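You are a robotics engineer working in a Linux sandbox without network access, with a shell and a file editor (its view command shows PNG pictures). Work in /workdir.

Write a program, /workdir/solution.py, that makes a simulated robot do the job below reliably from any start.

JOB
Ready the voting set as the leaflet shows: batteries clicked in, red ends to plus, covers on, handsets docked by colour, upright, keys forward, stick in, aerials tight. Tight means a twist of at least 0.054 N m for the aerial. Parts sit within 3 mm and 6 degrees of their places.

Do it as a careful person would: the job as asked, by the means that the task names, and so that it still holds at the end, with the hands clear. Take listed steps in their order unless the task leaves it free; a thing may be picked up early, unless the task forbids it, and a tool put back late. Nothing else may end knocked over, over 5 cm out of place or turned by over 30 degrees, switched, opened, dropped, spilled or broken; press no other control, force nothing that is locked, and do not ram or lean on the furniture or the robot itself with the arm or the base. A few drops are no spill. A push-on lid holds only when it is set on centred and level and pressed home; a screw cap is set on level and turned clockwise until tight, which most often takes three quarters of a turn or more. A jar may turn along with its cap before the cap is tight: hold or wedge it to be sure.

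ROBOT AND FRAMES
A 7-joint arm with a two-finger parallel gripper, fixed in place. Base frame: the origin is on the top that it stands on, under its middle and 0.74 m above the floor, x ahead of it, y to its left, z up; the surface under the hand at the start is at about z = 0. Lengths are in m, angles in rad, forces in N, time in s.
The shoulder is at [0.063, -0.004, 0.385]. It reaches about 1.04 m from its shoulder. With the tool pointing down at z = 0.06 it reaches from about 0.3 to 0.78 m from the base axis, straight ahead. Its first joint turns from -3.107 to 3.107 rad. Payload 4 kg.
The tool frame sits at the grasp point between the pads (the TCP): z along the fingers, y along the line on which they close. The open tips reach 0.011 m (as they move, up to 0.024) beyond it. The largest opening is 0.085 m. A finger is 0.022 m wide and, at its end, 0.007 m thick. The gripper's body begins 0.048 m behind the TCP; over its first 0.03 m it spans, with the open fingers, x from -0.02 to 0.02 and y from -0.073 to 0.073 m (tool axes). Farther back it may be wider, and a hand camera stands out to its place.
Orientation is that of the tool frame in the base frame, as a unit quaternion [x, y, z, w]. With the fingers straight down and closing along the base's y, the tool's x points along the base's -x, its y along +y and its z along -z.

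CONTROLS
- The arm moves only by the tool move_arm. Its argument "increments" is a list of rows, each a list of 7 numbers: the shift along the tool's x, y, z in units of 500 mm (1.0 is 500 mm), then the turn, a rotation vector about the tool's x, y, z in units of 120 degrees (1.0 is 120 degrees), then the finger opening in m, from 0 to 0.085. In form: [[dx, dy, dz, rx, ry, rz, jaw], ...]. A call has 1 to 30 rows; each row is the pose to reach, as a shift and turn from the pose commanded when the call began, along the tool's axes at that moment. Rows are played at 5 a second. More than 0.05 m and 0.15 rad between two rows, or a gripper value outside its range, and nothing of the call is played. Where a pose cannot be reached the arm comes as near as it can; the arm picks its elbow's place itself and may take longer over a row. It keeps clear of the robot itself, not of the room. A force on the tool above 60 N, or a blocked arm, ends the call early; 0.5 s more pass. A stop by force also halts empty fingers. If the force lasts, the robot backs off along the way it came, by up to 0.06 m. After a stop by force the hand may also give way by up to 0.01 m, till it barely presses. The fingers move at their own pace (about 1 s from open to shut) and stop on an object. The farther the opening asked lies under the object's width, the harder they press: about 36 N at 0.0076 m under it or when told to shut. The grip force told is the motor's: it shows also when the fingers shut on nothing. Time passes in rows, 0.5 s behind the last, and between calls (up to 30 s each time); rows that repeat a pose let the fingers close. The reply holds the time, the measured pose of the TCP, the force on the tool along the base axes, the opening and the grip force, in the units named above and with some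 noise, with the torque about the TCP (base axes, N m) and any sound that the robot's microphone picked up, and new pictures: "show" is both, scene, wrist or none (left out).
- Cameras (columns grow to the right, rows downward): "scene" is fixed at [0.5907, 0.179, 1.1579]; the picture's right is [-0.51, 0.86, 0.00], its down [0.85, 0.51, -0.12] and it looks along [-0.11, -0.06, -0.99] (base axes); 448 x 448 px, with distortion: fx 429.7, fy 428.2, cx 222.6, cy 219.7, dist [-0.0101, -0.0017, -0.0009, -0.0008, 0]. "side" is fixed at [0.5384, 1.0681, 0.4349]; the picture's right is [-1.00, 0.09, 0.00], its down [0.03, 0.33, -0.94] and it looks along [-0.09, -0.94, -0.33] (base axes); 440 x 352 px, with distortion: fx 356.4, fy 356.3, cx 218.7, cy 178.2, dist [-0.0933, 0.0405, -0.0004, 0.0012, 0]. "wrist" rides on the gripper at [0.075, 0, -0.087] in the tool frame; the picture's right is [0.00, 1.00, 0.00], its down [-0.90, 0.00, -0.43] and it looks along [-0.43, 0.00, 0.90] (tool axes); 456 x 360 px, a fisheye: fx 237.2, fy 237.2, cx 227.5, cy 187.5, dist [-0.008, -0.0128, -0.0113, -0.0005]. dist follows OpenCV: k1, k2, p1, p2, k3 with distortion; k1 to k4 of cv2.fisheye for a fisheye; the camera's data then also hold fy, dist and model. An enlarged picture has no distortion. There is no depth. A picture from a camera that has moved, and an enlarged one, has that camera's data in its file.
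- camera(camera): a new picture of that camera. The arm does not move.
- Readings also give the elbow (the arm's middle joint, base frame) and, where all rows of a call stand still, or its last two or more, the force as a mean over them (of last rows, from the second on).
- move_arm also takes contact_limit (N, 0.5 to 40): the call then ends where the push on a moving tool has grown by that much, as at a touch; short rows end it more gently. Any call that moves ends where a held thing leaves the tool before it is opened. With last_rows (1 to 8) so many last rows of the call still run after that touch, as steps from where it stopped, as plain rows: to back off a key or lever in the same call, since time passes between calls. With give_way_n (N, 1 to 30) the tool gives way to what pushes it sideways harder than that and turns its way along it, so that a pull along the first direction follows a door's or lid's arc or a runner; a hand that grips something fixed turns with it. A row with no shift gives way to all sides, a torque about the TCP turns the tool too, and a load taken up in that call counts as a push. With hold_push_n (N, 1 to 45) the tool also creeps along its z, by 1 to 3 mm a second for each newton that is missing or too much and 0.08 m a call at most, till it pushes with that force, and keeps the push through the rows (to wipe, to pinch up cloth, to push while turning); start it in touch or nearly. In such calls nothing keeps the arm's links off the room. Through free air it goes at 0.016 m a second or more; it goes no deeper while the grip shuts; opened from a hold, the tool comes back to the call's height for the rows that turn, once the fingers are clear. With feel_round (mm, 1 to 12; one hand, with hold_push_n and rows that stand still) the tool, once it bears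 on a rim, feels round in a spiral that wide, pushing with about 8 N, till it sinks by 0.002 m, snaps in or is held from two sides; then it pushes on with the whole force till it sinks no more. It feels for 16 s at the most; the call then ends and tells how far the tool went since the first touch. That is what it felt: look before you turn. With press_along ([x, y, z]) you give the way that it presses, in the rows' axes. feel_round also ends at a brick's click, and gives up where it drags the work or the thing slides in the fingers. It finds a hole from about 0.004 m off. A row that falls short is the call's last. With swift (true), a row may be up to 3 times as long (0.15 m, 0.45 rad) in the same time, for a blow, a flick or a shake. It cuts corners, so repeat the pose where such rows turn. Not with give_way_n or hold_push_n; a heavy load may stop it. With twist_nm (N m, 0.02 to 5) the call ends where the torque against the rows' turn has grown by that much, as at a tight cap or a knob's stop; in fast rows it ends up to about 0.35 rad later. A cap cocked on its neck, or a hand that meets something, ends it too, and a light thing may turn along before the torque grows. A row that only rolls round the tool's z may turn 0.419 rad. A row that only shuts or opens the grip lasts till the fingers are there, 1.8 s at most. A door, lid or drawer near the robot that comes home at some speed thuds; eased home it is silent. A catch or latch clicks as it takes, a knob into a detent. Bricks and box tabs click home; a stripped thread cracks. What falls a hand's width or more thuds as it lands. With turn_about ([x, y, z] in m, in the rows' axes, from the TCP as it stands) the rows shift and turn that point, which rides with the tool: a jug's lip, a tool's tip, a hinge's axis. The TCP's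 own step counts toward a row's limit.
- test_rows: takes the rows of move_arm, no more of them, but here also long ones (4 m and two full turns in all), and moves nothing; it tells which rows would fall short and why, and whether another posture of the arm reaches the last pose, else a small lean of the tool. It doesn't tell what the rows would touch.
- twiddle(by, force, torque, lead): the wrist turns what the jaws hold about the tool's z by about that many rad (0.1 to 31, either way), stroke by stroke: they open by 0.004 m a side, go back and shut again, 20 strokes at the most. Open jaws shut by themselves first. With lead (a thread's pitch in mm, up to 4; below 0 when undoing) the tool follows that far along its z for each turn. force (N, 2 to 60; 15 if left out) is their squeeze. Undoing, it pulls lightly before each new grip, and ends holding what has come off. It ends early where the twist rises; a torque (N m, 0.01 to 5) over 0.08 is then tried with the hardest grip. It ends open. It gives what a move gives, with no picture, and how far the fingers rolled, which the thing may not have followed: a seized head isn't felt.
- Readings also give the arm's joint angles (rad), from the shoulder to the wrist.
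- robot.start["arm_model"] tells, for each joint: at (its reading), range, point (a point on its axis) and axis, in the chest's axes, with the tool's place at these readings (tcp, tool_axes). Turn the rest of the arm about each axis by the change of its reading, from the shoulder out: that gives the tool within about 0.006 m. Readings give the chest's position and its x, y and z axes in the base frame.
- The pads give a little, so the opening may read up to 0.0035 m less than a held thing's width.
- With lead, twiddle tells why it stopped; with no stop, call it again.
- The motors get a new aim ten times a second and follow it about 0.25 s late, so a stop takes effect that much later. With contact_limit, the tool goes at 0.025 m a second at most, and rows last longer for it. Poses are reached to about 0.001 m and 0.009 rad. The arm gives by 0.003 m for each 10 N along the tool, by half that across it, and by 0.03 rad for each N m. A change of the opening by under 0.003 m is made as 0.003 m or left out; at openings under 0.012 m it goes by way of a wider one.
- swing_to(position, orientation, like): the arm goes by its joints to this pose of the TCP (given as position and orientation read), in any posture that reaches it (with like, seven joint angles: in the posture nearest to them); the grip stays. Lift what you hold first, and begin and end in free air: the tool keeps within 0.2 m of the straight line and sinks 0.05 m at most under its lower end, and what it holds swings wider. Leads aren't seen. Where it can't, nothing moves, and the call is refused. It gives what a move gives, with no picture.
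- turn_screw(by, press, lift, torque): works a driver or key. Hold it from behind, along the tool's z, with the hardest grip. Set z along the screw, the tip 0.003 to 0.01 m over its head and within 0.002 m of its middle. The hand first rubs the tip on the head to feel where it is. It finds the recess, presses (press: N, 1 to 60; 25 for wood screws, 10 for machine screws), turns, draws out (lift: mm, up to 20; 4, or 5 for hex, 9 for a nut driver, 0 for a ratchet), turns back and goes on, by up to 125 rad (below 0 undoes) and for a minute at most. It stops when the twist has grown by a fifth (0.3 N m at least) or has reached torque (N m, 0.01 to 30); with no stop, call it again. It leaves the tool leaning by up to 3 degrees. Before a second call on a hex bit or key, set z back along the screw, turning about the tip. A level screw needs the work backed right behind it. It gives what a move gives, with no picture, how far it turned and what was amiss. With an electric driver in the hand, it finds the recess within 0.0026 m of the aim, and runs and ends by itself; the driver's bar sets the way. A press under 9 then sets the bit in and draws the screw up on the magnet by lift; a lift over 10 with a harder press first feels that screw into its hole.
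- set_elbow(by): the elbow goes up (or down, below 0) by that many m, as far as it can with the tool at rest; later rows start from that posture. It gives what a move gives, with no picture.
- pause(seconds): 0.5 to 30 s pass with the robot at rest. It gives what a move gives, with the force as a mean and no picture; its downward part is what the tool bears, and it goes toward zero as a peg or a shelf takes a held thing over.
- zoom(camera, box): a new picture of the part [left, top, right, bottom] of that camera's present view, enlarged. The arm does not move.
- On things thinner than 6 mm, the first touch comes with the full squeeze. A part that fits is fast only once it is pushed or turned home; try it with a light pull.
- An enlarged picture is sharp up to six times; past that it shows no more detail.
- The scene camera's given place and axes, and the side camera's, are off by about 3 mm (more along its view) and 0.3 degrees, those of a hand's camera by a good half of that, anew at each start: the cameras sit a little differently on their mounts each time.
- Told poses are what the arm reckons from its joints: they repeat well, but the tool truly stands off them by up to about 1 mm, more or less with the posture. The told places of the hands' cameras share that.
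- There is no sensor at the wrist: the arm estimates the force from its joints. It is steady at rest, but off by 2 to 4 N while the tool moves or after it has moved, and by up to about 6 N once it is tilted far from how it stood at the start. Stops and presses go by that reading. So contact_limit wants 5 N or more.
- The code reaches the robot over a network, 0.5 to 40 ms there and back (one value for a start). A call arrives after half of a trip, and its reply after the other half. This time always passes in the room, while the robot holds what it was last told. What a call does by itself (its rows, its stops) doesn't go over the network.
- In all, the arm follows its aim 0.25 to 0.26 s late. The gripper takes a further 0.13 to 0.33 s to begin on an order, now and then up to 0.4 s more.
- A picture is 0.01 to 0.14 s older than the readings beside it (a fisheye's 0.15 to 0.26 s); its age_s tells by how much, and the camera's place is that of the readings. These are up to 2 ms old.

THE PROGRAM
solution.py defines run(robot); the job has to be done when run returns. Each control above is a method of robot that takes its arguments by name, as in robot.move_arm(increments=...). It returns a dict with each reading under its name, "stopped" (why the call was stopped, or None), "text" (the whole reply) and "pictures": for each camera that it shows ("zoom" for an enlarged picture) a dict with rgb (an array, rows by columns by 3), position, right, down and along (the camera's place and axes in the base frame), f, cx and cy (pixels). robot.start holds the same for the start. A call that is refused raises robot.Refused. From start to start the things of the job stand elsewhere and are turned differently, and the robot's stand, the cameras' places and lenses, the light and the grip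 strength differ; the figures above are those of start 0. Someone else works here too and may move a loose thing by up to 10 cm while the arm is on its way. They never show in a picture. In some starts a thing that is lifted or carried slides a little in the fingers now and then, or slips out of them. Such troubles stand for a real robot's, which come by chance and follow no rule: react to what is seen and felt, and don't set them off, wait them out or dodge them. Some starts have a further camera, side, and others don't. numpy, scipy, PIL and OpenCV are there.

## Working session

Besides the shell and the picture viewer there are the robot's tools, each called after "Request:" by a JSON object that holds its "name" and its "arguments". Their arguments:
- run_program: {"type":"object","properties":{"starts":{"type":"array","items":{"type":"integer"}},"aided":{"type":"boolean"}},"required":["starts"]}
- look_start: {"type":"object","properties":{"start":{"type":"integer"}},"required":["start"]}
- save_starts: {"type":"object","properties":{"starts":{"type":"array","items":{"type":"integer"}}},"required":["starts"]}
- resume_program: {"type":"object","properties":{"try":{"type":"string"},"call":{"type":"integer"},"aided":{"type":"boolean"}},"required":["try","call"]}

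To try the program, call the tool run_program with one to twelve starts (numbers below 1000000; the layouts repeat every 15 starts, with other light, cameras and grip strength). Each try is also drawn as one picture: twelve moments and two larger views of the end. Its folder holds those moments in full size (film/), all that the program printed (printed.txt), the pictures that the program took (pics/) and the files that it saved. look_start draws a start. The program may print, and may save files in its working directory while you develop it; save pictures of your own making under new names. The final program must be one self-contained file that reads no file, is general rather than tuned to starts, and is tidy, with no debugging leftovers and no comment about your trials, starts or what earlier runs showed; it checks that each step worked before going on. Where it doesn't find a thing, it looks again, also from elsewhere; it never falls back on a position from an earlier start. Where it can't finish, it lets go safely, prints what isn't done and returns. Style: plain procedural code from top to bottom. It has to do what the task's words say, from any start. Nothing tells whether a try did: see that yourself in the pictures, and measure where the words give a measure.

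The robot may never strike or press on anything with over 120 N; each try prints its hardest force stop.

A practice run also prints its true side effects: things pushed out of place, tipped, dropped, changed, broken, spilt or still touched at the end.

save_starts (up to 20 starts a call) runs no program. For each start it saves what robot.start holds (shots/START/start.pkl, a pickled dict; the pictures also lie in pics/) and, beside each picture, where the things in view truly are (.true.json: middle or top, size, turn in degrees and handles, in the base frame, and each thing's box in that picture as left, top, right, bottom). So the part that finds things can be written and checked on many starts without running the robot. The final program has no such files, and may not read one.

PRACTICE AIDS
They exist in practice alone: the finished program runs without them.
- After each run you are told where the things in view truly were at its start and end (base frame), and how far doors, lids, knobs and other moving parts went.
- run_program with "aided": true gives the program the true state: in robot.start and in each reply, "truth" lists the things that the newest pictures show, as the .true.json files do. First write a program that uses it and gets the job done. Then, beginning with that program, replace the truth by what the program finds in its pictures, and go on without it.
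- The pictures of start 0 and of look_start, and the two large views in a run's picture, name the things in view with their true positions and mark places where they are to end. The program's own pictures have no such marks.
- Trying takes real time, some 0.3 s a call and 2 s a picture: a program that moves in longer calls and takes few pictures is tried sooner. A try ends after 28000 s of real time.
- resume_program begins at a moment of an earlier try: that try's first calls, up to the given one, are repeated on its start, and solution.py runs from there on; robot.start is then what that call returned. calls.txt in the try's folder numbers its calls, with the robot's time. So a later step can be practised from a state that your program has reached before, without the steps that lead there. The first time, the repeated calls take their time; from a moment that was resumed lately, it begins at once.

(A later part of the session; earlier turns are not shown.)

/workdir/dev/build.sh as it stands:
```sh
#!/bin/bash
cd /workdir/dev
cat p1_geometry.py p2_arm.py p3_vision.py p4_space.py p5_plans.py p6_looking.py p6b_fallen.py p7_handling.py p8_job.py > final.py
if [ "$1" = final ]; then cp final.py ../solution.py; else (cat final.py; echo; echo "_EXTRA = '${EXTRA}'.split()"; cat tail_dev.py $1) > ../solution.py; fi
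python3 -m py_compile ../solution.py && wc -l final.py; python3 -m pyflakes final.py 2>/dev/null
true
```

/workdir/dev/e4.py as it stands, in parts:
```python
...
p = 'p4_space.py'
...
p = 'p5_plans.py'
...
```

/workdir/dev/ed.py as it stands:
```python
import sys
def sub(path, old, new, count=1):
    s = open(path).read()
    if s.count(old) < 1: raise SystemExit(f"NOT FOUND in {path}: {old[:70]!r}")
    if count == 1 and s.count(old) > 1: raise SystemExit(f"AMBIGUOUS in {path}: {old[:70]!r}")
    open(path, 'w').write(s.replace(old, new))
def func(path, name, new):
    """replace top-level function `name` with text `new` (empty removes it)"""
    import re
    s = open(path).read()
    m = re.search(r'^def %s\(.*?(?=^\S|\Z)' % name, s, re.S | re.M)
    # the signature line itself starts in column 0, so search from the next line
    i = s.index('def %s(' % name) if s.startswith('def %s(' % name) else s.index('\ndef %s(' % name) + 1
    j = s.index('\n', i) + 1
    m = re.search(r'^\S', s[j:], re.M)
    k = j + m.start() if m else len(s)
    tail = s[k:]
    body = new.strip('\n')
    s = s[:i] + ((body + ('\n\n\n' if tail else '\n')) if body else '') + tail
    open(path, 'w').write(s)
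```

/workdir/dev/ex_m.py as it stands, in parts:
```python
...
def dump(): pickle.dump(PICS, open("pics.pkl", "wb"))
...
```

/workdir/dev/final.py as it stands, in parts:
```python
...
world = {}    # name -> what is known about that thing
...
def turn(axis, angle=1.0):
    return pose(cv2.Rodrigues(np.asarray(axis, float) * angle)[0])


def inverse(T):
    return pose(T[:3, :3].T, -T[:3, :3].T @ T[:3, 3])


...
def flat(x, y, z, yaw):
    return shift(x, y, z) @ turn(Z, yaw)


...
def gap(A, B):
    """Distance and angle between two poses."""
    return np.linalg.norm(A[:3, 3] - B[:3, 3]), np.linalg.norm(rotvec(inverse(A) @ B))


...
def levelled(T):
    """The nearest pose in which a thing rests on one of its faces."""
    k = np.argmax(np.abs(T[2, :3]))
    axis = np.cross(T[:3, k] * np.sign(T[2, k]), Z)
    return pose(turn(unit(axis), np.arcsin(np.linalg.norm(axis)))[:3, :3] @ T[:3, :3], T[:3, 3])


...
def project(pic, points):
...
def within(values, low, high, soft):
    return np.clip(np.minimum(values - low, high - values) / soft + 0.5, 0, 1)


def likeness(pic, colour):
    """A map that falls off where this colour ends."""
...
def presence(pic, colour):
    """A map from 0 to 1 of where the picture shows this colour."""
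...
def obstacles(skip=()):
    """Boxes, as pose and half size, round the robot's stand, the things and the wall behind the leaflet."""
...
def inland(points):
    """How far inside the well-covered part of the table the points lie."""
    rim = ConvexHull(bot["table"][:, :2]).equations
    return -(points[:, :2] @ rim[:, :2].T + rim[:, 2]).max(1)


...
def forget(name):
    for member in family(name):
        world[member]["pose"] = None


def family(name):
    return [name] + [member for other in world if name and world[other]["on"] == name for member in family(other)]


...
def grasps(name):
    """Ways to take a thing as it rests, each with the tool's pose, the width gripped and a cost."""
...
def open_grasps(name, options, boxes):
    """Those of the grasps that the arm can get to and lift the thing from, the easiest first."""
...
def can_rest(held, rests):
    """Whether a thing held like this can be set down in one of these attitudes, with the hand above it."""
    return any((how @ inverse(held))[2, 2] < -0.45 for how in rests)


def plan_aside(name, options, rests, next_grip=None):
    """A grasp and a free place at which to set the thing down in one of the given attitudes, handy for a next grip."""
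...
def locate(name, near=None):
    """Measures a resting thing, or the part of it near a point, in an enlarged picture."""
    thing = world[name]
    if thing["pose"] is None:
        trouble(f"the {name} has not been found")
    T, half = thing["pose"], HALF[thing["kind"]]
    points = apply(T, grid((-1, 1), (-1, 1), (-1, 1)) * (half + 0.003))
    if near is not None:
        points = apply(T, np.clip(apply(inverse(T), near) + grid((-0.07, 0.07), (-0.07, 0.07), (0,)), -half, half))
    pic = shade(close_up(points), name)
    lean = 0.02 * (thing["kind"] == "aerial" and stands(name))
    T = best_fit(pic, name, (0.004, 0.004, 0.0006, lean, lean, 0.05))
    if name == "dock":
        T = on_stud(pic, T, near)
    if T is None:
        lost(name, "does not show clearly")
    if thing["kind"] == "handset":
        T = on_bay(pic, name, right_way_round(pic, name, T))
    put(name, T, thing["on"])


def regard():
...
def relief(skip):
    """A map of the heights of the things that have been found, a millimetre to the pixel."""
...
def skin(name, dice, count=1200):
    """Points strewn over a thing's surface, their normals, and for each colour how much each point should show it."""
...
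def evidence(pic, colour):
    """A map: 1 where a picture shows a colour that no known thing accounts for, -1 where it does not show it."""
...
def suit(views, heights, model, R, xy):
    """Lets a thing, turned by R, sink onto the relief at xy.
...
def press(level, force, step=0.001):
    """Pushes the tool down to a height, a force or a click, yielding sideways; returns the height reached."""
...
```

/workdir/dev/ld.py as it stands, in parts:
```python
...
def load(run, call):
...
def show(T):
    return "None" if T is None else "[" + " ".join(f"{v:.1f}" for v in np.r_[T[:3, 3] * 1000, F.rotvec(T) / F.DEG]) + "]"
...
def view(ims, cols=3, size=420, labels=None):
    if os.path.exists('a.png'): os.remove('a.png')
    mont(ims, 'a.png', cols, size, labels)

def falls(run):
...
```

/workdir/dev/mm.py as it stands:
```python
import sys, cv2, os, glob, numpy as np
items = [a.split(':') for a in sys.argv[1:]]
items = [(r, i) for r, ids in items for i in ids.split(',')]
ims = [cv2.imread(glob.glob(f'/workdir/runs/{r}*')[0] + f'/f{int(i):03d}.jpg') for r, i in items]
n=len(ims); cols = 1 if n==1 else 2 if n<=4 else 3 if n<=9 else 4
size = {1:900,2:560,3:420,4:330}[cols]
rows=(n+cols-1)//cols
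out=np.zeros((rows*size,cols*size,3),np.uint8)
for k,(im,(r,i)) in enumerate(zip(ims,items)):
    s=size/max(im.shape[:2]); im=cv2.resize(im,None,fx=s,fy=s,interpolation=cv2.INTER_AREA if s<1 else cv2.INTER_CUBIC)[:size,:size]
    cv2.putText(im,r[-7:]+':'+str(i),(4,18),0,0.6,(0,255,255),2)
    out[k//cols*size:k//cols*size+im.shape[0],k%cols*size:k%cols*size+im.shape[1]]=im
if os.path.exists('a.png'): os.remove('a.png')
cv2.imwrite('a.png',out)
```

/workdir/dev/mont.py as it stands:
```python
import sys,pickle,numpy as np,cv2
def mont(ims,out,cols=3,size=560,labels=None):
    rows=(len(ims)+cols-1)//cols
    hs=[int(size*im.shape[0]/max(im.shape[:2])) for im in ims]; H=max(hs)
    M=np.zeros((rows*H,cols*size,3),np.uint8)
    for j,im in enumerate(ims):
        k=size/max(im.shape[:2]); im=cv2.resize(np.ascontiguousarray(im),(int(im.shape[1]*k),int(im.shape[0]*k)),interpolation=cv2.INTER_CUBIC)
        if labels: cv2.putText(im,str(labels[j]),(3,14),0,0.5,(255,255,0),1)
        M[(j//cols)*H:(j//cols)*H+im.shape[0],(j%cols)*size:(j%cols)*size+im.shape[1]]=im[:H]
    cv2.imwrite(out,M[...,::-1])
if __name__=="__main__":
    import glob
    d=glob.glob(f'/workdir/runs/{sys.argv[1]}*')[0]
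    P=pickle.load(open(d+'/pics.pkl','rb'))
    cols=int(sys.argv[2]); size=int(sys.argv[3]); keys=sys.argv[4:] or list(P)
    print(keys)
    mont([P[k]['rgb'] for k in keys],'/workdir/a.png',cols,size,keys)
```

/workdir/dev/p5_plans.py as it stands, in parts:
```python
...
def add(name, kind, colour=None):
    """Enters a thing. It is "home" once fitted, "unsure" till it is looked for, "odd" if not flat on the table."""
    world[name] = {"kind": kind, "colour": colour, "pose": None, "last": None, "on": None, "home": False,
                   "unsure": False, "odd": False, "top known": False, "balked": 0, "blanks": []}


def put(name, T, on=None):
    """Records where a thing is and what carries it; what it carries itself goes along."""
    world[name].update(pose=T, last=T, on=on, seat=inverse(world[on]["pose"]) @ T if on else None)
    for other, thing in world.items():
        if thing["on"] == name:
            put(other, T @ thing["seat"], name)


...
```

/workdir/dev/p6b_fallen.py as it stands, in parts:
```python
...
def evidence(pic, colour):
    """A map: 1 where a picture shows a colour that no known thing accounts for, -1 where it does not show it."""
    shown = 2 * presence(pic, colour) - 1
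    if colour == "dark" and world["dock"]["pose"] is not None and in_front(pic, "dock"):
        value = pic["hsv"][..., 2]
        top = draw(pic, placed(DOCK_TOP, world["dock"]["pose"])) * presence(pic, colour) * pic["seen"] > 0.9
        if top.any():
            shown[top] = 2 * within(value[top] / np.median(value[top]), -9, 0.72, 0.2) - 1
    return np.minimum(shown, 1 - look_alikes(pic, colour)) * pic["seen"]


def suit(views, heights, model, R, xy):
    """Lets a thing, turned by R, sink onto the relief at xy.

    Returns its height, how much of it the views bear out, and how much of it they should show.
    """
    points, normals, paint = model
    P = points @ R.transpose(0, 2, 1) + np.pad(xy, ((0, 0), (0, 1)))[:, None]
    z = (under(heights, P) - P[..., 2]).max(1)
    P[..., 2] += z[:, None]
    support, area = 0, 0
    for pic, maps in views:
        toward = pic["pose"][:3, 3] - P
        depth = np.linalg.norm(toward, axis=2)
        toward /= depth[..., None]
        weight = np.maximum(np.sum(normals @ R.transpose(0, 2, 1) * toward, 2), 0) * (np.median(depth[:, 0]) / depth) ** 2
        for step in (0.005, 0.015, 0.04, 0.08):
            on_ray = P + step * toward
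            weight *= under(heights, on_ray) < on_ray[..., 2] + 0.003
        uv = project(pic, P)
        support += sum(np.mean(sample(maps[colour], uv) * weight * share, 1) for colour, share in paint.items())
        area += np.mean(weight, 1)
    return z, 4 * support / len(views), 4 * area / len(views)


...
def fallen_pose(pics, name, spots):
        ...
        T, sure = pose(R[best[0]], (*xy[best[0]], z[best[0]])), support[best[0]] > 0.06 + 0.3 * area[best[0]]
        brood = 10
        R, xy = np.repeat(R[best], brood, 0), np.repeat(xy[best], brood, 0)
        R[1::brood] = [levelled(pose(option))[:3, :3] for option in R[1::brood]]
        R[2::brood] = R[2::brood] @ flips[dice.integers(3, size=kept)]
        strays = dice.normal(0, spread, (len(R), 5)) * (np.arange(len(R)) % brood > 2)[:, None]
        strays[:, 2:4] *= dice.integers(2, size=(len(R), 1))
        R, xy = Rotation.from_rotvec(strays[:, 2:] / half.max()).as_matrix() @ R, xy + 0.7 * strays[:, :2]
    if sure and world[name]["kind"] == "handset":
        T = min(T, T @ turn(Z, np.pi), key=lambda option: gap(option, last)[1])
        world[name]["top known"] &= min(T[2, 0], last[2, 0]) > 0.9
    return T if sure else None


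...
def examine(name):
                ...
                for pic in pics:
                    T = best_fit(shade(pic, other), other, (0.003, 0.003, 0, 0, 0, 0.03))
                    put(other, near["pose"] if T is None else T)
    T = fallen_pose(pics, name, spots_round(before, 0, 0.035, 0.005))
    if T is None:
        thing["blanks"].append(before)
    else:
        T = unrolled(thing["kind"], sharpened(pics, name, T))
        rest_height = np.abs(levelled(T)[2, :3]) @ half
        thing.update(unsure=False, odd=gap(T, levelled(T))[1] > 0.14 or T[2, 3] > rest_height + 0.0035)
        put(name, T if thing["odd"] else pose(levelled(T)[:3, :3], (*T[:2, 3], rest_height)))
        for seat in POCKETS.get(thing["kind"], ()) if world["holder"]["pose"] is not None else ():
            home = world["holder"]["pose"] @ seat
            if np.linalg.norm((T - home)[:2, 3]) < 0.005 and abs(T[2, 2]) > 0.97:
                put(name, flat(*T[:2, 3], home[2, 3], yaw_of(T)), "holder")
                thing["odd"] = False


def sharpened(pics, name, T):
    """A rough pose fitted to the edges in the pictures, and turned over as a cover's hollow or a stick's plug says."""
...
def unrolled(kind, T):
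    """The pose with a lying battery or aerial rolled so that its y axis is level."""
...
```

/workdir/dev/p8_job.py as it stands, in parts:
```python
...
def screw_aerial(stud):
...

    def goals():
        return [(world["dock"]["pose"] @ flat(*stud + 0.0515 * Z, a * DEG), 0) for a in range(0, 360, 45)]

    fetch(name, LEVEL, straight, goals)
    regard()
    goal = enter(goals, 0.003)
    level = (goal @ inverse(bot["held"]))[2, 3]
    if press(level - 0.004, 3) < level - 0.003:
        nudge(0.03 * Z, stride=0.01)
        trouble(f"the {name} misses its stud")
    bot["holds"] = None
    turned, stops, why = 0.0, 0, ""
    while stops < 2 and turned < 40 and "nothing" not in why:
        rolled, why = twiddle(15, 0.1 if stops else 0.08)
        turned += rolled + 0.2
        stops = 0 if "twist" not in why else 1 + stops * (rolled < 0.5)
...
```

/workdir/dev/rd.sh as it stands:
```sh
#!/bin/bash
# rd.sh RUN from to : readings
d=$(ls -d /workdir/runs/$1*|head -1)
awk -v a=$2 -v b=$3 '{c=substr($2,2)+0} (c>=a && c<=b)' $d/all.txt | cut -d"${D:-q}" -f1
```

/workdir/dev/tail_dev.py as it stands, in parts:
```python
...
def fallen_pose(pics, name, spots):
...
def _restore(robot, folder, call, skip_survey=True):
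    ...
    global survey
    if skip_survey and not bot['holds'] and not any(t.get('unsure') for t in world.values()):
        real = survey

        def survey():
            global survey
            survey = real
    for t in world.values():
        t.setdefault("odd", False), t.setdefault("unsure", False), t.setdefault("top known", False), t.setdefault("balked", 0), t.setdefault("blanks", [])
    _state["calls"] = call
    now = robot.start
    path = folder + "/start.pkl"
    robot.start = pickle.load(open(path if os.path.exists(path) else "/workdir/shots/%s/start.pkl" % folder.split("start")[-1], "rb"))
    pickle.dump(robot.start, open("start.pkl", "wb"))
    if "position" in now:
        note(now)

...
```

Request:
{"name": "resume_program", "arguments": {"try": "039_start13", "call": 945, "aided": true}}

```text
start 13: the program ran to its end; ended at 2474 s after 855 calls; force stops 0; side effects: none; picture: runs/041_start13/film.png
truly, at the start (base frame, m): voting dock middle [0.399, -0.008, 0.027], turned -150.0 degrees; blue voting handset middle [0.31, 0.113, 0.012], turned -133.0 degrees; green voting handset middle [0.17, 0.138, 0.012], turned -168.0 degrees; orange voting handset middle [0.344, 0.262, 0.012], turned -124.0 degrees; battery middle [0.792, 0.236, 0.007], turned 143.0 degrees; battery middle [0.29, 0.378, 0.007], turned -164.0 degrees; blue battery cover middle [0.686, 0.462, 0.006], turned 157.0 degrees; battery middle [0.478, 0.426, 0.007], turned -88.0 degrees; battery middle [0.699, 0.091, 0.007], turned -159.0 degrees; green battery cover middle [0.535, 0.182, 0.006], turned -94.0 degrees; battery middle [0.723, 0.17, 0.007], turned 41.0 degrees; battery middle [0.263, 0.182, 0.007], turned 150.0 degrees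; orange battery cover middle [0.621, 0.126, 0.006], turned -150.0 degrees; aerial middle [0.27, -0.168, 0.05], turned -165.0 degrees; aerial middle [0.173, -0.194, 0.05], turned -165.0 degrees; receiver stick middle [0.221, -0.181, 0.035], turned -165.0 degrees
truly, at the end (base frame, m): voting dock middle [0.399, -0.009, 0.027], turned -150.0 degrees; blue voting handset middle [0.46, 0.046, 0.083], turned -60.0 degrees; green voting handset middle [0.391, 0.006, 0.083], turned -60.0 degrees; orange voting handset middle [0.322, -0.035, 0.083], turned -59.0 degrees; battery middle [0.468, 0.051, 0.086], turned 29.0 degrees; battery middle [0.314, -0.04, 0.086], turned 29.0 degrees; blue battery cover middle [0.463, 0.041, 0.086], turned -56.0 degrees; battery middle [0.399, 0.01, 0.086], turned -137.0 degrees; battery middle [0.384, 0.001, 0.086], turned 30.0 degrees; green battery cover middle [0.394, 0.001, 0.086], turned -144.0 degrees; battery middle [0.453, 0.041, 0.086], turned 31.0 degrees; battery middle [0.33, -0.031, 0.086], turned -115.0 degrees; orange battery cover middle [0.325, -0.04, 0.086], turned -147.0 degrees; aerial middle [0.319, -0.104, 0.091], turned 57.0 degrees; aerial middle [0.521, 0.015, 0.091], turned -145.0 degrees; receiver stick middle [0.385, -0.063, 0.058], turned -150.0 degrees
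docking the blue handset: there is no clear way for the arm
docking the blue handset: the blue handset slipped out of the fingers
docking the blue handset: the blue handset lies where the hand cannot get at it
docking the blue handset: the blue handset lies where the hand cannot get at it
the right aerial: the aerial 1 slipped out of the fingers
the right aerial: the aerial 1 misses its stud
Not done: []
```

```bash
cd /workdir/dev; grep -n "trouble\|drag_out" /workdir/runs/041_start13/log.txt | cut -c1-150; n=$(grep -n "no clear way" /workdir/runs/041_start13/log.txt | head -1 | cut -d: -f1); sed -n "$((n-22)),$((n+50))p" /workdir/runs/041_start13/log.txt | cut -c1-175
```

```text
98: 1451.0 c1168   trouble there is no clear way for the arm
106: 1489.2 c1195   trouble the blue handset slipped out of the fingers
137: 1565.6 c1251    trouble the blue handset lies where the hand cannot get at it
168: 1640.8 c1306    drag_out blue handset
171: 1656.0 c1315    trouble the blue handset lies where the hand cannot get at it
286: 2094.7 c1574     trouble the aerial 1 slipped out of the fingers
353: 2261.5 c1721  trouble the aerial 1 misses its stud
 1391.2 c1111   -> True
 1391.2 c1111  press 0.1389 10 0.0020
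 1400.5 c1124   -> 0.1437
 1400.5 c1124  let_go 0.0050
 1401.6 c1125   -> green handset
 1403.0 c1126  take blue handset fn
 1403.0 c1126  move_aside blue handset list
 1403.0 c1126   take blue handset fn
 1410.7 c1133    top lead 0.28
 1410.7 c1133    locate f016 blue handset d [0.9 0.4 -0.6 -0.0 -0.0 -0.0] share 0.99 at [311.3 465.2 10.7 -0.0 0.0 -117.2]
 1422.0 c1142    -> {pitch=0.524 offset=0.000 width=0.050 opening=0.066 cost=0.527 total=0.761}
 1422.0 c1142   set_down [370.0 390.0 62.0 -0.0 -90.0 -0.0]
 1422.0 c1142    line_up fn
 1422.0 c1142     low way len 0.09 top 0.129 0.3s q [1.47, 1.04, -0.04, 2.0, 1.59, 1.07, 0.11]
 1431.9 c1145     followed miss 0.0061 q [1.67, 1.03, 0.26, 2.04, -1.57, -0.78, 3.06]
 1432.9 c1147     regard f017 blue handset d [-0.3 0.3 0.2 -0.0 -0.2 -0.2] share 0.92 at [367.0 395.0 117.5 4.5 -87.3 -9.1]
 1432.9 c1148     -> [370.0 390.0 62.0 -0.0 -90.0 -0.0]
 1438.4 c1154    press 0.0537 3
 1445.1 c1163     -> 0.0696
 1445.1 c1163    let_go
 1446.4 c1164     -> blue handset
 1447.3 c1165  take blue handset fn
 1451.0 c1168   trouble there is no clear way for the arm
 1451.9 c1169  survey
 1462.0 c1174   REFUSED swing_to it found no way there; nothing moved
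 1469.9 c1181   overview f018
 1469.9 c1181  take blue handset fn
 1477.3 c1186   top lead nan
 1477.3 c1186   locate f019 blue handset d [-0.6 -0.6 1.0 0.1 0.0 -0.0] share 0.99 at [369.8 389.3 61.4 0.8 -90.0 0.8]
 1487.7 c1194   !! stopped in row 5: the held thing left the tool; the commanded pose is now the measured one [] z 169.5 F [2.5, 0.0, -0.9] w 0.0409
 1489.2 c1195   trouble the blue handset slipped out of the fingers
 1490.8 c1196  survey
 1497.4 c1203   fallen f020 blue handset None  truth ([0.368, 0.389, 0.062], -179.0, 90) 0.8s
 1497.4 c1203   fallen f021 blue handset None  truth ([0.368, 0.389, 0.062], -179.0, 90) 0.8s
 1497.4 c1203   overview f022
 1502.6 c1209   fallen f023 blue handset None  truth ([0.368, 0.389, 0.062], -179.0, 90) 0.8s
 1502.6 c1209   fallen f024 blue handset None  truth ([0.368, 0.389, 0.062], -179.0, 90) 0.8s
 1502.6 c1209   overview f025
 1512.0 c1213   fallen f026 blue handset [380.3 385.1 15.2 0.5 -177.2 6.7] yaw -180 tilt 175 truth ([0.368, 0.389, 0.062], -179.0, 90) 0.7s
 1512.0 c1213   overview f027
 1512.0 c1213   examine blue handset
 1528.7 c1220    fallen f028 blue handset [368.1 390.0 61.6 0.2 -90.4 -0.0] yaw -159 tilt 90 truth ([0.368, 0.389, 0.062], -179.0, 90) 1.3s
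 1528.7 c1220  move_aside blue handset list
 1528.7 c1220   take blue handset fn
 1528.7 c1220   move_aside blue handset
 1528.7 c1220    take blue handset fn
 1534.9 c1225     top lead nan
 1534.9 c1225     locate f029 blue handset d [-0.5 0.7 -1.1 0.2 0.0 0.0] share 0.85 at [368.4 389.4 61.5 1.0 -90.0 1.0]
 1547.1 c1234     -> {pitch=0.000 offset=0.000 width=0.050 opening=0.066 cost=0.002 total=0.207}
 1547.1 c1234    set_down [370.0 390.0 62.0 -69.3 -69.3 -69.3]
 1547.1 c1234     line_up fn
 1547.1 c1234      low way len 0.00 top 0.180 0.2s q [0.9, 0.7, 0.01, 1.62, -0.01, 0.82, 0.68]
 1551.5 c1236      followed miss 0.0013 q [1.14, 0.72, 0.4, 1.63, -0.34, 0.86, 0.96]
 1552.6 c1238      regard f030 blue handset d [0.8 0.3 1.4 0.1 -0.2 0.2] share 0.92 at [370.8 391.4 123.7 -69.4 -69.8 -69.0]
 1552.6 c1239      -> [370.0 390.0 62.0 -69.3 -69.3 -69.3]
 1559.9 c1245     press 0.1036 3
 1562.8 c1249      -> 0.1197
 1562.8 c1249     let_go
 1563.9 c1250      -> blue handset
 1565.6 c1251   move_aside blue handset list
 1565.6 c1251    take blue handset fn
 1565.6 c1251    trouble the blue handset lies where the hand cannot get at it
 1565.6 c1251  survey
 1574.3 c1259   fallen f031 blue handset None  truth ([0.37, 0.39, 0.062], 90.0, 90) 0.7s
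 1574.3 c1259   fallen f032 blue handset None  truth ([0.37, 0.39, 0.062], 90.0, 90) 0.7s
 1574.3 c1259   overview f033
 1579.0 c1265   fallen f034 blue handset None  truth ([0.37, 0.39, 0.062], 90.0, 90) 0.8s
 1579.0 c1265   fallen f035 blue handset None  truth ([0.37, 0.39, 0.062], 90.0, 90) 0.8s
 1579.0 c1265   overview f036
 1588.2 c1269   fallen f037 blue handset [369.6 391.0 62.0 -71.6 -67.1 -69.9] yaw -2 tilt 90 truth ([0.37, 0.39, 0.062], 90.0, 90) 0.7s
 1588.2 c1269   overview f038
 1588.2 c1269   examine blue handset
 1607.1 c1278    fallen f039 blue handset [370.2 389.6 61.5 -68.4 -69.8 -68.4] yaw -126 tilt 90 truth ([0.37, 0.39, 0.062], 90.0, 90) 1.2s
```

```bash
cd /workdir/dev; n=$(grep -n "misses its stud" /workdir/runs/041_start13/log.txt | head -1 | cut -d: -f1); sed -n "$((n-22)),$((n+22))p" /workdir/runs/041_start13/log.txt | cut -c1-175
```

```text
 2201.2 c1660      -> [230.0 -370.0 45.5 -0.0 -0.0 -120.0]
 2208.5 c1666     press 0.0684 3
 2212.8 c1672      -> 0.0833
 2212.8 c1672     let_go
 2214.4 c1673      -> aerial 1
 2215.9 c1674  take aerial 1 fn
 2222.9 c1680   locate f072 aerial 1 d [-0.2 -1.1 -0.2 0.2 0.0 0.7] share 0.93 at [230.8 -368.5 45.3 0.1 -0.1 -119.4]
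 2233.8 c1689   -> {pitch=0.000 offset=0.000 width=0.011 opening=0.027 cost=0.007 total=0.461}
 2234.8 c1691  regard f073 aerial 1 d [-0.4 -0.3 -1.0 -0.5 -0.3 -0.0] share 0.66 at [231.4 -367.7 104.3 -0.5 0.2 -119.4]
 2234.8 c1691  line_up fn dock
 2234.8 c1691   low way len 0.29 top 0.198 0.3s q [-0.4, 0.32, -0.01, 2.34, -0.01, 0.49, 0.14]
 2239.4 c1693   followed miss 0.0012 q [-0.62, 0.34, -0.29, 2.32, 0.19, 0.5, -0.08]
 2240.4 c1695   regard f074 aerial 1 d [0.0 0.5 0.2 -0.1 -0.4 -0.0] share 0.66 at [319.7 -102.4 155.5 -0.4 -0.2 -59.8]
 2240.4 c1697   locate f075 dock d [0.0 0.0 0.0 -0.0 -0.0 -0.1] share 0.68 at [398.5 -7.0 22.0 0.0 0.0 -149.8]
 2240.4 c1697   -> [318.5 -102.1 95.5 0.0 0.0 -59.8]
 2248.2 c1705  locate f076 dock d [0.4 0.0 -0.1 -0.0 0.0 -0.1] share 0.60 at [398.1 -7.2 21.9 0.0 0.0 -149.9]
 2248.2 c1705  feel_in [317.9 -102.1 95.4 0.0 0.0 -59.9] 0.0030 3 3.5000
 2253.8 c1711   press 0.1386 3.5000
 2257.4 c1716    -> 0.1387
 2257.4 c1716   -> True
 2257.4 c1716  press 0.1346 3
 2260.4 c1720   -> 0.1355
 2261.5 c1721  trouble the aerial 1 misses its stud
 2261.5 c1721  set_down [590.0 150.0 45.5 0.0 0.0 -60.0]
 2261.5 c1721   line_up fn
 2261.5 c1721    low way len 0.50 top 0.231 0.3s q [0.25, 0.84, -0.02, 1.45, 0.01, 0.85, -0.53]
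 2268.1 c1723    followed miss 0.0007 q [0.15, 0.85, -0.2, 1.45, 0.18, 0.85, -0.66]
 2269.1 c1725    regard f077 aerial 1 d [-0.7 -0.4 -0.1 -0.8 0.3 0.0] share 0.69 at [589.1 150.2 105.9 -0.2 0.8 -59.9]
 2269.1 c1726    -> [590.0 150.0 45.5 0.0 0.0 -60.0]
 2276.6 c1732   press 0.0724 3
 2280.9 c1738    -> 0.0865
 2280.9 c1738   let_go
 2282.2 c1739    -> aerial 1
 2283.8 c1740  survey
 2288.7 c1747   overview f078
 2288.7 c1747  take aerial 1 fn
 2295.4 c1752   locate f079 aerial 1 d [-0.9 -0.1 -0.1 0.2 -0.1 0.6] share 0.91 at [587.9 150.4 45.4 0.2 -0.1 0.5]
 2306.4 c1761   -> {pitch=0.000 offset=0.000 width=0.011 opening=0.027 cost=0.005 total=0.476}
 2307.4 c1763  regard f080 aerial 1 d [0.2 0.2 -0.8 -0.1 0.5 0.0] share 0.76 at [588.2 150.8 104.2 -0.1 0.1 0.6]
 2307.4 c1763  line_up fn dock
 2307.4 c1763   low way len 0.49 top 0.246 0.3s q [-0.4, 0.31, -0.01, 2.34, -0.02, 0.49, 0.41]
 2313.9 c1765   followed miss 0.0016 q [-0.57, 0.32, -0.2, 2.33, 0.11, 0.49, 0.28]
 2314.9 c1767   regard f081 aerial 1 d [-0.2 -0.4 0.5 0.1 0.0 0.0] share 0.73 at [319.0 -103.5 155.8 0.2 0.1 30.2]
 2314.9 c1769   locate f082 dock d [0.3 -0.2 -0.0 -0.0 0.0 0.2] share 0.65 at [397.8 -7.1 21.9 0.0 0.0 -149.7]
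 2314.9 c1769   -> [317.9 -102.4 95.4 0.0 -0.0 30.3]
```

```bash
cd /workdir/dev; for r in /workdir/runs/0{33,35,36,39,40,41}_*; do grep -A1 -E "press 0\.1[0-9]+ 3$" $r/log.txt | grep -v "^--" | paste - - | awk -v r=$(basename $r) '$1>0 && $3=="press" && $4>0.125 && $4<0.14 {printf "%s %.1f  ", substr(r,1,3), ($4+0.004-$NF)*1000}'; done; echo; ./rd.sh 041_start13 1711 1721 | cut -c1-130; python3 mm.py 041_start13:22,33,27,74,76,19
```

```text
033 1.3  033 2.1  033 -0.1  033 0.9  033 -0.3  033 1.5  035 1.1  035 1.1  035 0.9  035 1.6  035 0.7  035 0.6  035 0.3  035 0.4  036 1.4  036 2.2  039 0.6  039 1.2  039 1.8  039 -0.1  039 0.3  039 0.9  040 0.9  041 1.4  041 3.1  041 1.8  
2253.8 c1711 [318.0 -101.9 143.4 -178.0 23.2 -1.3] F [0.8, 0.1, 0.2] M [-0.06, -0.01, 0.06] w 0.0112 30.2 
2254.5 c1712 [318.2 -101.9 142.2 -178.0 23.2 -1.3] F [1.8, 1.3, 2.1] M [-0.26, 0.07, -0.03] w 0.0112 30.6 
2255.2 c1713 [317.6 -102.1 141.0 -178.0 23.2 -1.3] F [1.3, 0.3, 1.6] M [-0.04, 0.11, 0.08] w 0.0112 30.5 
2255.9 c1714 [317.7 -102.1 140.2 -177.9 23.1 -1.1] F [0.9, 0.9, 1.1] M [-0.23, 0.01, 0.12] w 0.0112 30.7 
2256.7 c1715 [317.7 -102.1 140.1 -178.0 23.2 -1.3] F [1.2, 0.2, 1.3] M [-0.11, 0.02, 0.12] w 0.0112 30.6 
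2257.4 c1716 [317.9 -102.2 138.7 -178.0 23.2 -1.3] F [-0.7, -0.2, 0.2] M [0.04, -0.14, -0.04] w 0.0112 30.6 
2258.2 c1717 [317.9 -102.1 137.6 -177.9 23.1 -1.1] F [1.2, 0.2, 0.8] M [0.04, 0.3, 0.03] w 0.0112 30.8 
2259.0 c1718 [318.1 -102.1 136.5 -178.0 23.2 -1.3] F [2.3, 1.7, 2.9] M [-0.19, 0.33, 0.04] w 0.0112 30.8 
2259.7 c1719 [317.6 -102.8 135.5 -177.9 23.1 -1.1] F [0.5, 0.9, 1.5] M [-0.31, 0.31, 0.19] w 0.0112 30.0 
2260.4 c1720 [317.6 -102.8 135.5 -177.9 23.1 -1.1] F [-0.3, 1.0, 4.1] M [-0.32, 0.35, 0.18] w 0.0112 30.1 
2261.5 c1721 [318.3 -102.1 164.7 -178.0 23.2 -1.3] F [1.4, -1.1, -0.8] M [0.13, 0.0, 0.11] w 0.0112 30.7 
```

View /workdir/dev/a.png

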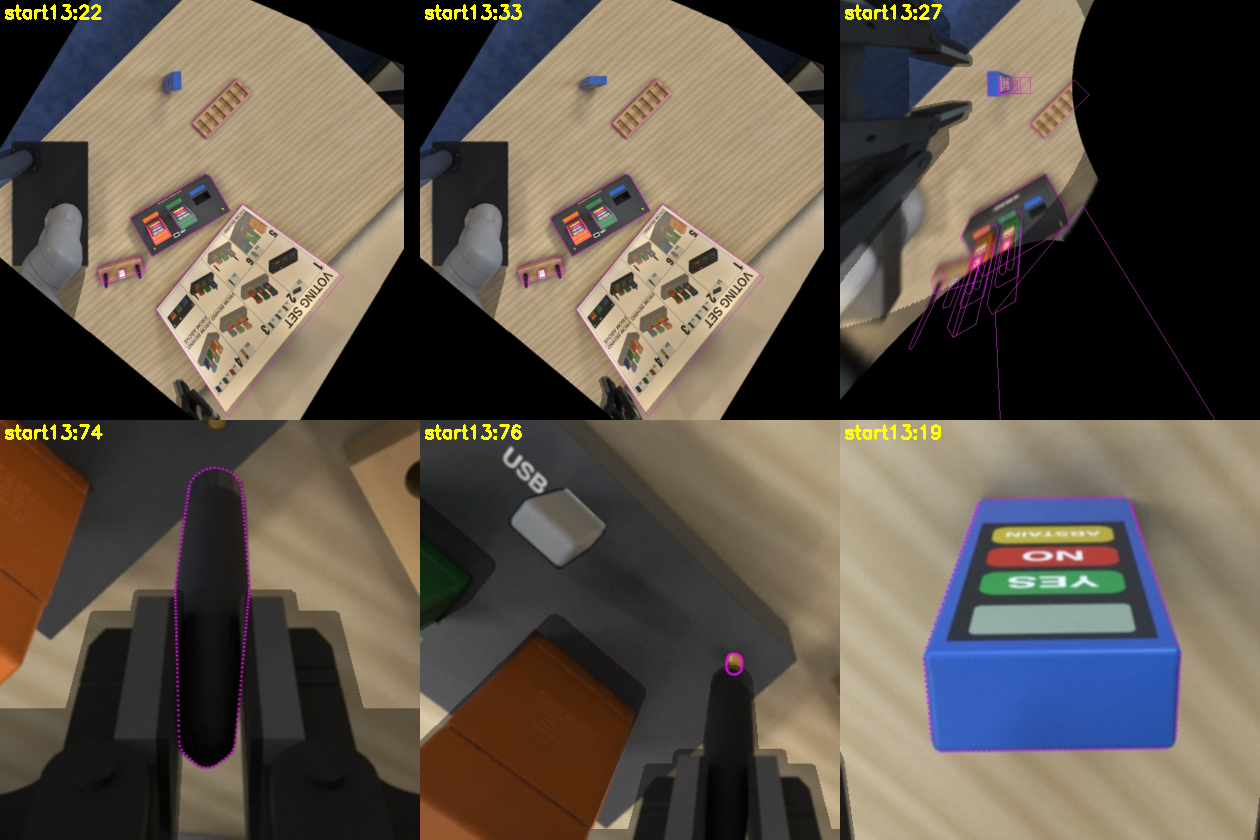

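```bash
cd /workdir/dev; cat > t.py <<'E'
from ld import *
ims=[]
for pics, name, spots, truth in falls('041_start13'):
    if name == 'blue handset' and len(pics) == 1 and len(ims) < 8:
        F.forget(name)
        T = F.flat(*truth['centre'][:2], 0.062, truth['yaw']*F.DEG + np.pi) @ F.UPRIGHT
        model = F.skin(name, np.random.default_rng(0))
        h = F.relief([])
        pic = pics[0]
        e = F.evidence(pic, 'blue')
        print(F.suit([(pic, {'blue': e})], h, model, T[None,:3,:3], T[None,:2,3]), F.inland(T[None,:3,3]), show(F.fallen_pose(pics, name, spots)))
        u, v = F.project(pic, T[:3,3]).astype(int)
        c = (slice(v-60, v+60), slice(u-60, u+60))
        print(pic['hsv'][v, u], pic['hsv'][v-5,u+5])
        ims += [np.clip(pic['image'][c],0,255).astype(np.uint8), np.dstack([(e[c]*127+127).astype(np.uint8)]*3)]
view(ims[:8], 4, 300)
E
python3 t.py
```

```text
(array([0.06146]), array([-0.04220705]), array([0.50005402])) [0.08414571] None
[229.47867      0.34953064 113.1875    ] [221.18094     0.6436541 179.25     ]
(array([0.06146]), array([-0.04220705]), array([0.50005402])) [0.08414571] None
[229.47867      0.34953064 113.1875    ] [221.18094     0.6436541 179.25     ]
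(array([0.06146]), array([-0.04121811]), array([0.50005402])) [0.08414571] None
[229.35023     0.3488115 113.0625   ] [220.82474     0.6421603 179.375    ]
(array([0.06146]), array([-0.04121811]), array([0.50005402])) [0.08414571] None
[229.35023     0.3488115 113.0625   ] [220.82474     0.6421603 179.375    ]
```

View /workdir/dev/a.png

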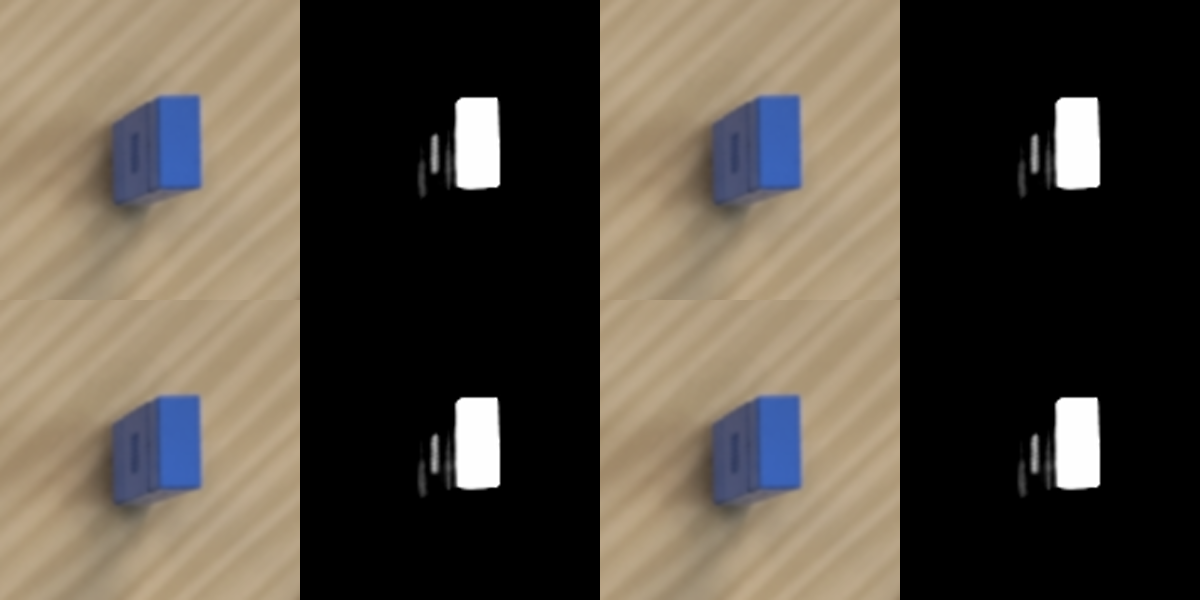

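```bash
cd /workdir/dev; cat > t_all.py <<'E'
from ld import *
from multiprocessing import Pool
def one(run):
    out, seen = [], set()
    for pics, name, spots, truth in falls(run):
        if not truth: continue
        key = (name, len(pics), str(truth['centre']))
        if key in seen: continue
        seen.add(key)
        for t in F.world.values(): t.setdefault('trusted', t['last']); t.setdefault('top known', False)
        if len(pics) == 1:
            near = spots[np.linalg.norm(spots[:, :2] - F.world[name]['last'][:2, 3], axis=1) < 0.3]
            T = F.fallen_pose(pics, name, near)
            if T is None: T = F.fallen_pose(pics, name, spots)
        else:
            T = F.fallen_pose(pics, name, spots)
            if T is not None: T = F.unrolled(F.world[name]['kind'], F.sharpened(pics, name, T))
        e = None if T is None else np.linalg.norm(T[:3, 3] - truth['centre']) * 1000
        out.append((run, name, len(pics), tuple(truth['centre']), truth['tilt'], None if e is None else round(e, 1)))
    return out
runs = [os.path.basename(os.path.dirname(p)) for p in sorted(glob.glob('/workdir/runs/0[3-9]*/falls.pkl')) if os.path.getsize(p)]
with Pool(os.cpu_count()) as p: res = sum(p.map(one, runs), [])
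pickle.dump(res, open(sys.argv[1], 'wb'))
for n in (1, 2):
    e = [r[-1] for r in res if r[2] == n]
    print(n, len(e), 'None', e.count(None), 'median', np.median([x for x in e if x is not None]), 'over', [sum(x is not None and x > k for x in e) for k in (3, 6, 15, 40)])
E
nproc; time python3 t_all.py r_old.pkl
cat > e.py <<'E'
from ed import *
f = 'p6b_fallen.py'
sub(f, """        weight = np.maximum(np.sum(normals @ R.transpose(0, 2, 1) * toward, 2), 0) * (np.median(depth[:, 0]) / depth) ** 2
""", """        facing = np.sum(normals @ R.transpose(0, 2, 1) * toward, 2)
        weight = facing * within(facing, 0.3, 9, 0.3) * (np.median(depth[:, 0]) / depth) ** 2
""")
sub(f, """    if sure and world[name]["kind"] == "handset":
        T = min(T, T @ turn(Z, np.pi), key=lambda option: gap(option, last)[1])
        world[name]["top known"] &= min(T[2, 0], last[2, 0]) > 0.9
""", "")
sub(f, """        rest_height = np.abs(levelled(T)[2, :3]) @ half
""", """        if thing["kind"] == "handset":
            T = min(T, T @ turn(Z, np.pi), key=lambda option: gap(option, thing["trusted"])[1])
            thing["top known"] &= T[2, 0] > 0.9 and thing["trusted"][2, 0] > 0.4
        rest_height = np.abs(levelled(T)[2, :3]) @ half
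""")
sub('p5_plans.py', """    for other, thing in world.items():
        if thing["on"] == name:
            put(other""", """    if not world[name]["unsure"]:
        world[name]["trusted"] = T
    for other, thing in world.items():
        if thing["on"] == name:
            put(other""")
sub('p8_job.py', "    if press(level - 0.004, 3) < level - 0.003:", "    if press(level - 0.006, 3) < level - 0.0045:")
sub('tail_dev.py', 't.setdefault("odd", False), ', 't.setdefault("trusted", t["last"]), t.setdefault("odd", False), ')
E
python3 e.py; ./build.sh; python3 t_all.py r_new.pkl; python3 - <<'E'
import pickle
a, b = (pickle.load(open(f'/workdir/dev/r_{k}.pkl','rb')) for k in ('old','new'))
for x, y in zip(a, b):
    if (x[-1] is None) != (y[-1] is None) or x[-1] is not None and abs(x[-1]-y[-1]) > 4: print(x, y[-1])
E
```

```text
2
1 73 None 2 median 2.4 over [np.int64(23), np.int64(14), np.int64(8), np.int64(2)]
2 73 None 4 median 1.3 over [np.int64(0), np.int64(0), np.int64(0), np.int64(0)]
2400 final.py
1 73 None 4 median 2.3 over [np.int64(26), np.int64(20), np.int64(9), np.int64(5)]
2 73 None 4 median 1.3 over [np.int64(1), np.int64(1), np.int64(1), np.int64(1)]
('032_start3', 'aerial 2', 1, (0.293, -0.237, 0.046), 0, np.float64(2.4)) 6.5
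('032_start3', 'aerial 2', 2, (0.339, -0.059, 0.091), 0, None) 159.5
('033_start10', 'green handset', 1, (0.416, 0.33, 0.012), 0, np.float64(2.4)) 7.7
('033_start4', 'blue handset', 1, (0.638, -0.263, 0.012), 0, np.float64(10.0)) 14.3
('033_start7', 'orange cover', 1, (0.815, 0.246, 0.006), 0, np.float64(26.8)) 7.3
('034_start4', 'blue handset', 1, (0.599, -0.285, 0.012), 0, np.float64(11.5)) 24.3
('034_start4', 'battery 2', 1, (0.304, -0.096, 0.007), 94, np.float64(21.9)) 10.8
('035_start12', 'green handset', 1, (0.43, 0.369, 0.062), 90, np.float64(2.4)) None
('035_start12', 'green handset', 1, (0.468, 0.233, 0.062), 90, np.float64(1.1)) 5.5
('036_start11', 'stick', 1, (0.535, -0.023, 0.05), 90, np.float64(21.8)) 116.3
('036_start11', 'stick', 1, (0.452, 0.163, 0.005), 90, np.float64(3.0)) 7.8
('036_start11', 'stick', 1, (0.43, 0.141, 0.005), 90, np.float64(19.5)) 8.1
('036_start11', 'aerial 2', 1, (0.49, -0.103, 0.007), 90, np.float64(21.2)) None
('036_start11', 'aerial 2', 1, (0.416, -0.275, 0.007), 90, np.float64(5.4)) 1.3
('039_start13', 'orange handset', 1, (0.357, 0.113, 0.062), 90, np.float64(1.5)) 72.3
('039_start13', 'aerial 2', 1, (0.522, 0.015, 0.091), 0, np.float64(226.5)) 231.8
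('039_start6', 'aerial 2', 1, (0.422, 0.19, 0.046), 0, np.float64(0.3)) 4.4
('039_start9', 'green handset', 1, (0.203, -0.146, 0.012), 0, np.float64(1.7)) 17.7
('039_start9', 'green handset', 1, (0.346, -0.028, 0.012), 0, np.float64(1.4)) 17.0
('039_start9', 'green handset', 2, (0.354, -0.027, 0.012), 0, np.float64(2.3)) None
('041_start13', 'orange handset', 1, (0.357, 0.113, 0.062), 90, np.float64(1.2)) None
('041_start13', 'blue handset', 1, (0.368, 0.389, 0.062), 90, None) 84.1
real	1m32.922s
user	2m47.564s
sys	0m5.019s
```

```bash
cd /workdir/dev; cat > e.py <<'E'
from ed import *
f = 'p6b_fallen.py'
sub(f, """        weight = facing * within(facing, 0.3, 9, 0.3) * (np""", """        weight = np.maximum(facing, 0) * (np""")
sub(f, """    shown = 2 * presence(pic, colour) - 1
""", """    shown = 2 * presence(pic, colour) - 1
    if colour == "blue":
        shown = np.maximum(shown, 1.5 * within(likeness(pic, colour), 0.28, 9, 0.08) * (pic["hsv"][..., 2] > 80) - 1)
""")
E
python3 e.py; ./build.sh; python3 t_all.py r_new.pkl; cat > cmp.py <<'E'
import pickle
a, b = (pickle.load(open(f'/workdir/dev/r_{k}.pkl','rb')) for k in ('old','new'))
for x, y in zip(a, b):
    if (x[-1] is None) != (y[-1] is None) or x[-1] is not None and abs(x[-1]-y[-1]) > 4 or y[-1] is None or y[-1] > 30: print(x, y[-1])
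E
python3 cmp.py
cat > t.py <<'E'
from ld import *
load('041_start13', 1252)
name = 'blue handset'
print(show(F.world[name]['pose']), F.world[name]['top known'])
opts = F.open_grasps(name, F.grasps(name), F.obstacles(F.family(name)))
print(len(opts), [(round(o['pitch']/F.DEG), o['width'], round(o['cost'],2), F.can_rest(o['held'], [F.LEVEL])) for o in opts])
gs = [g for g in F.grasps(name) if F.can_rest(F.inverse(g['tool']) @ F.world[name]['pose'], [F.LEVEL])]
print([(round(o['pitch']/F.DEG), o['width'], round(o['cost'],2)) for o in gs])
opts = F.open_grasps(name, gs, F.obstacles(F.family(name)))
print(len(opts), [(round(o['pitch']/F.DEG), o['width'], round(o['cost'],2)) for o in opts], F.plan_aside(name, opts, [F.LEVEL]) is not None)
E
python3 t.py
```

```text
2402 final.py
1 73 None 0 median 2.4 over [np.int64(24), np.int64(15), np.int64(9), np.int64(3)]
2 73 None 4 median 1.3 over [np.int64(0), np.int64(0), np.int64(0), np.int64(0)]
('032_start3', 'aerial 2', 2, (0.293, -0.237, 0.046), 0, None) None
('032_start3', 'aerial 2', 1, (0.339, -0.059, 0.091), 0, np.float64(188.2)) 188.2
('032_start3', 'aerial 2', 2, (0.339, -0.059, 0.091), 0, None) None
('039_start13', 'aerial 2', 1, (0.522, 0.015, 0.091), 0, np.float64(226.5)) 226.5
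('039_start13', 'aerial 2', 2, (0.522, 0.015, 0.091), 0, None) None
('039_start8', 'aerial 1', 2, (0.343, -0.21, 0.05), 0, None) None
('041_start13', 'blue handset', 1, (0.368, 0.389, 0.062), 90, None) 84.4
('041_start13', 'blue handset', 1, (0.37, 0.39, 0.062), 90, None) 3.7
('041_start13', 'aerial 1', 1, (0.237, -0.236, 0.018), 76, np.float64(30.6)) 30.6
[369.8 389.5 62.0 -69.3 -69.3 -69.3] False
40 [(0, np.float64(0.05), np.float64(0.04), False), (0, np.float64(0.023), np.float64(0.15), False), (0, np.float64(0.023), np.float64(0.16), False), (-15, np.float64(0.05), np.float64(0.33), False), (15, np.float64(0.05), np.float64(0.34), False), (0, np.float64(0.05), np.float64(0.36), False), (-15, np.float64(0.023), np.float64(0.42), False), (-15, np.float64(0.023), np.float64(0.42), False), (0, np.float64(0.023), np.float64(0.45), False), (0, np.float64(0.023), np.float64(0.46), False), (0, np.float64(0.023), np.float64(0.46), False), (0, np.float64(0.023), np.float64(0.46), False), (15, np.float64(0.023), np.float64(0.46), False), (15, np.float64(0.023), np.float64(0.47), False), (-15, np.float64(0.05), np.float64(0.57), False), (-30, np.float64(0.05), np.float64(0.64), True), (0, np.float64(0.05), np.float64(0.64), False), (-30, np.float64(0.023), np.float64(0.71), False), (-15, np.float64(0.023), np.float64(0.72), False), (-15, np.float64(0.023), np.float64(0.72), False), (-15, np.float64(0.023), np.float64(0.72), False), (-15, np.float64(0.023), np.float64(0.73), False), (15, np.float64(0.05), np.float64(0.73), False), (0, np.float64(0.023), np.float64(0.75), False), (0, np.float64(0.023), np.float64(0.76), False), (15, np.float64(0.023), np.float64(0.76), False), (15, np.float64(0.023), np.float64(0.77), False), (15, np.float64(0.023), np.float64(0.77), False), (15,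 np.float64(0.023), np.float64(0.78), False), (30, np.float64(0.023), np.float64(0.79), False), (30, np.float64(0.05), np.float64(0.8), False), (-30, np.float64(0.023), np.float64(0.81), False), (30, np.float64(0.023), np.float64(0.91), False), (-15, np.float64(0.05), np.float64(0.93), False), (15, np.float64(0.05), np.float64(0.94), False), (-30, np.float64(0.05), np.float64(0.95), False), (0, np.float64(0.05), np.float64(0.96), False), (-30, np.float64(0.023), np.float64(1.01), False), (-30, np.float64(0.023), np.float64(1.01), False), (-15, np.float64(0.023), np.float64(1.02), False)]
[(-30, np.float64(0.05), np.float64(0.52)), (-30, np.float64(0.05), np.float64(1.12)), (-45, np.float64(0.05), np.float64(0.79)), (-45, np.float64(0.05), np.float64(1.39)), (-57, np.float64(0.05), np.float64(0.99)), (-57, np.float64(0.05), np.float64(1.59)), (30, np.float64(0.05), np.float64(0.52)), (30, np.float64(0.05), np.float64(1.12)), (45, np.float64(0.05), np.float64(0.79)), (45, np.float64(0.05), np.float64(1.39)), (57, np.float64(0.05), np.float64(0.99)), (57, np.float64(0.05), np.float64(1.59))]
4 [(-30, np.float64(0.05), np.float64(0.64)), (30, np.float64(0.05), np.float64(1.04)), (-30, np.float64(0.05), np.float64(1.24)), (30, np.float64(0.05), np.float64(1.63))] False
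```

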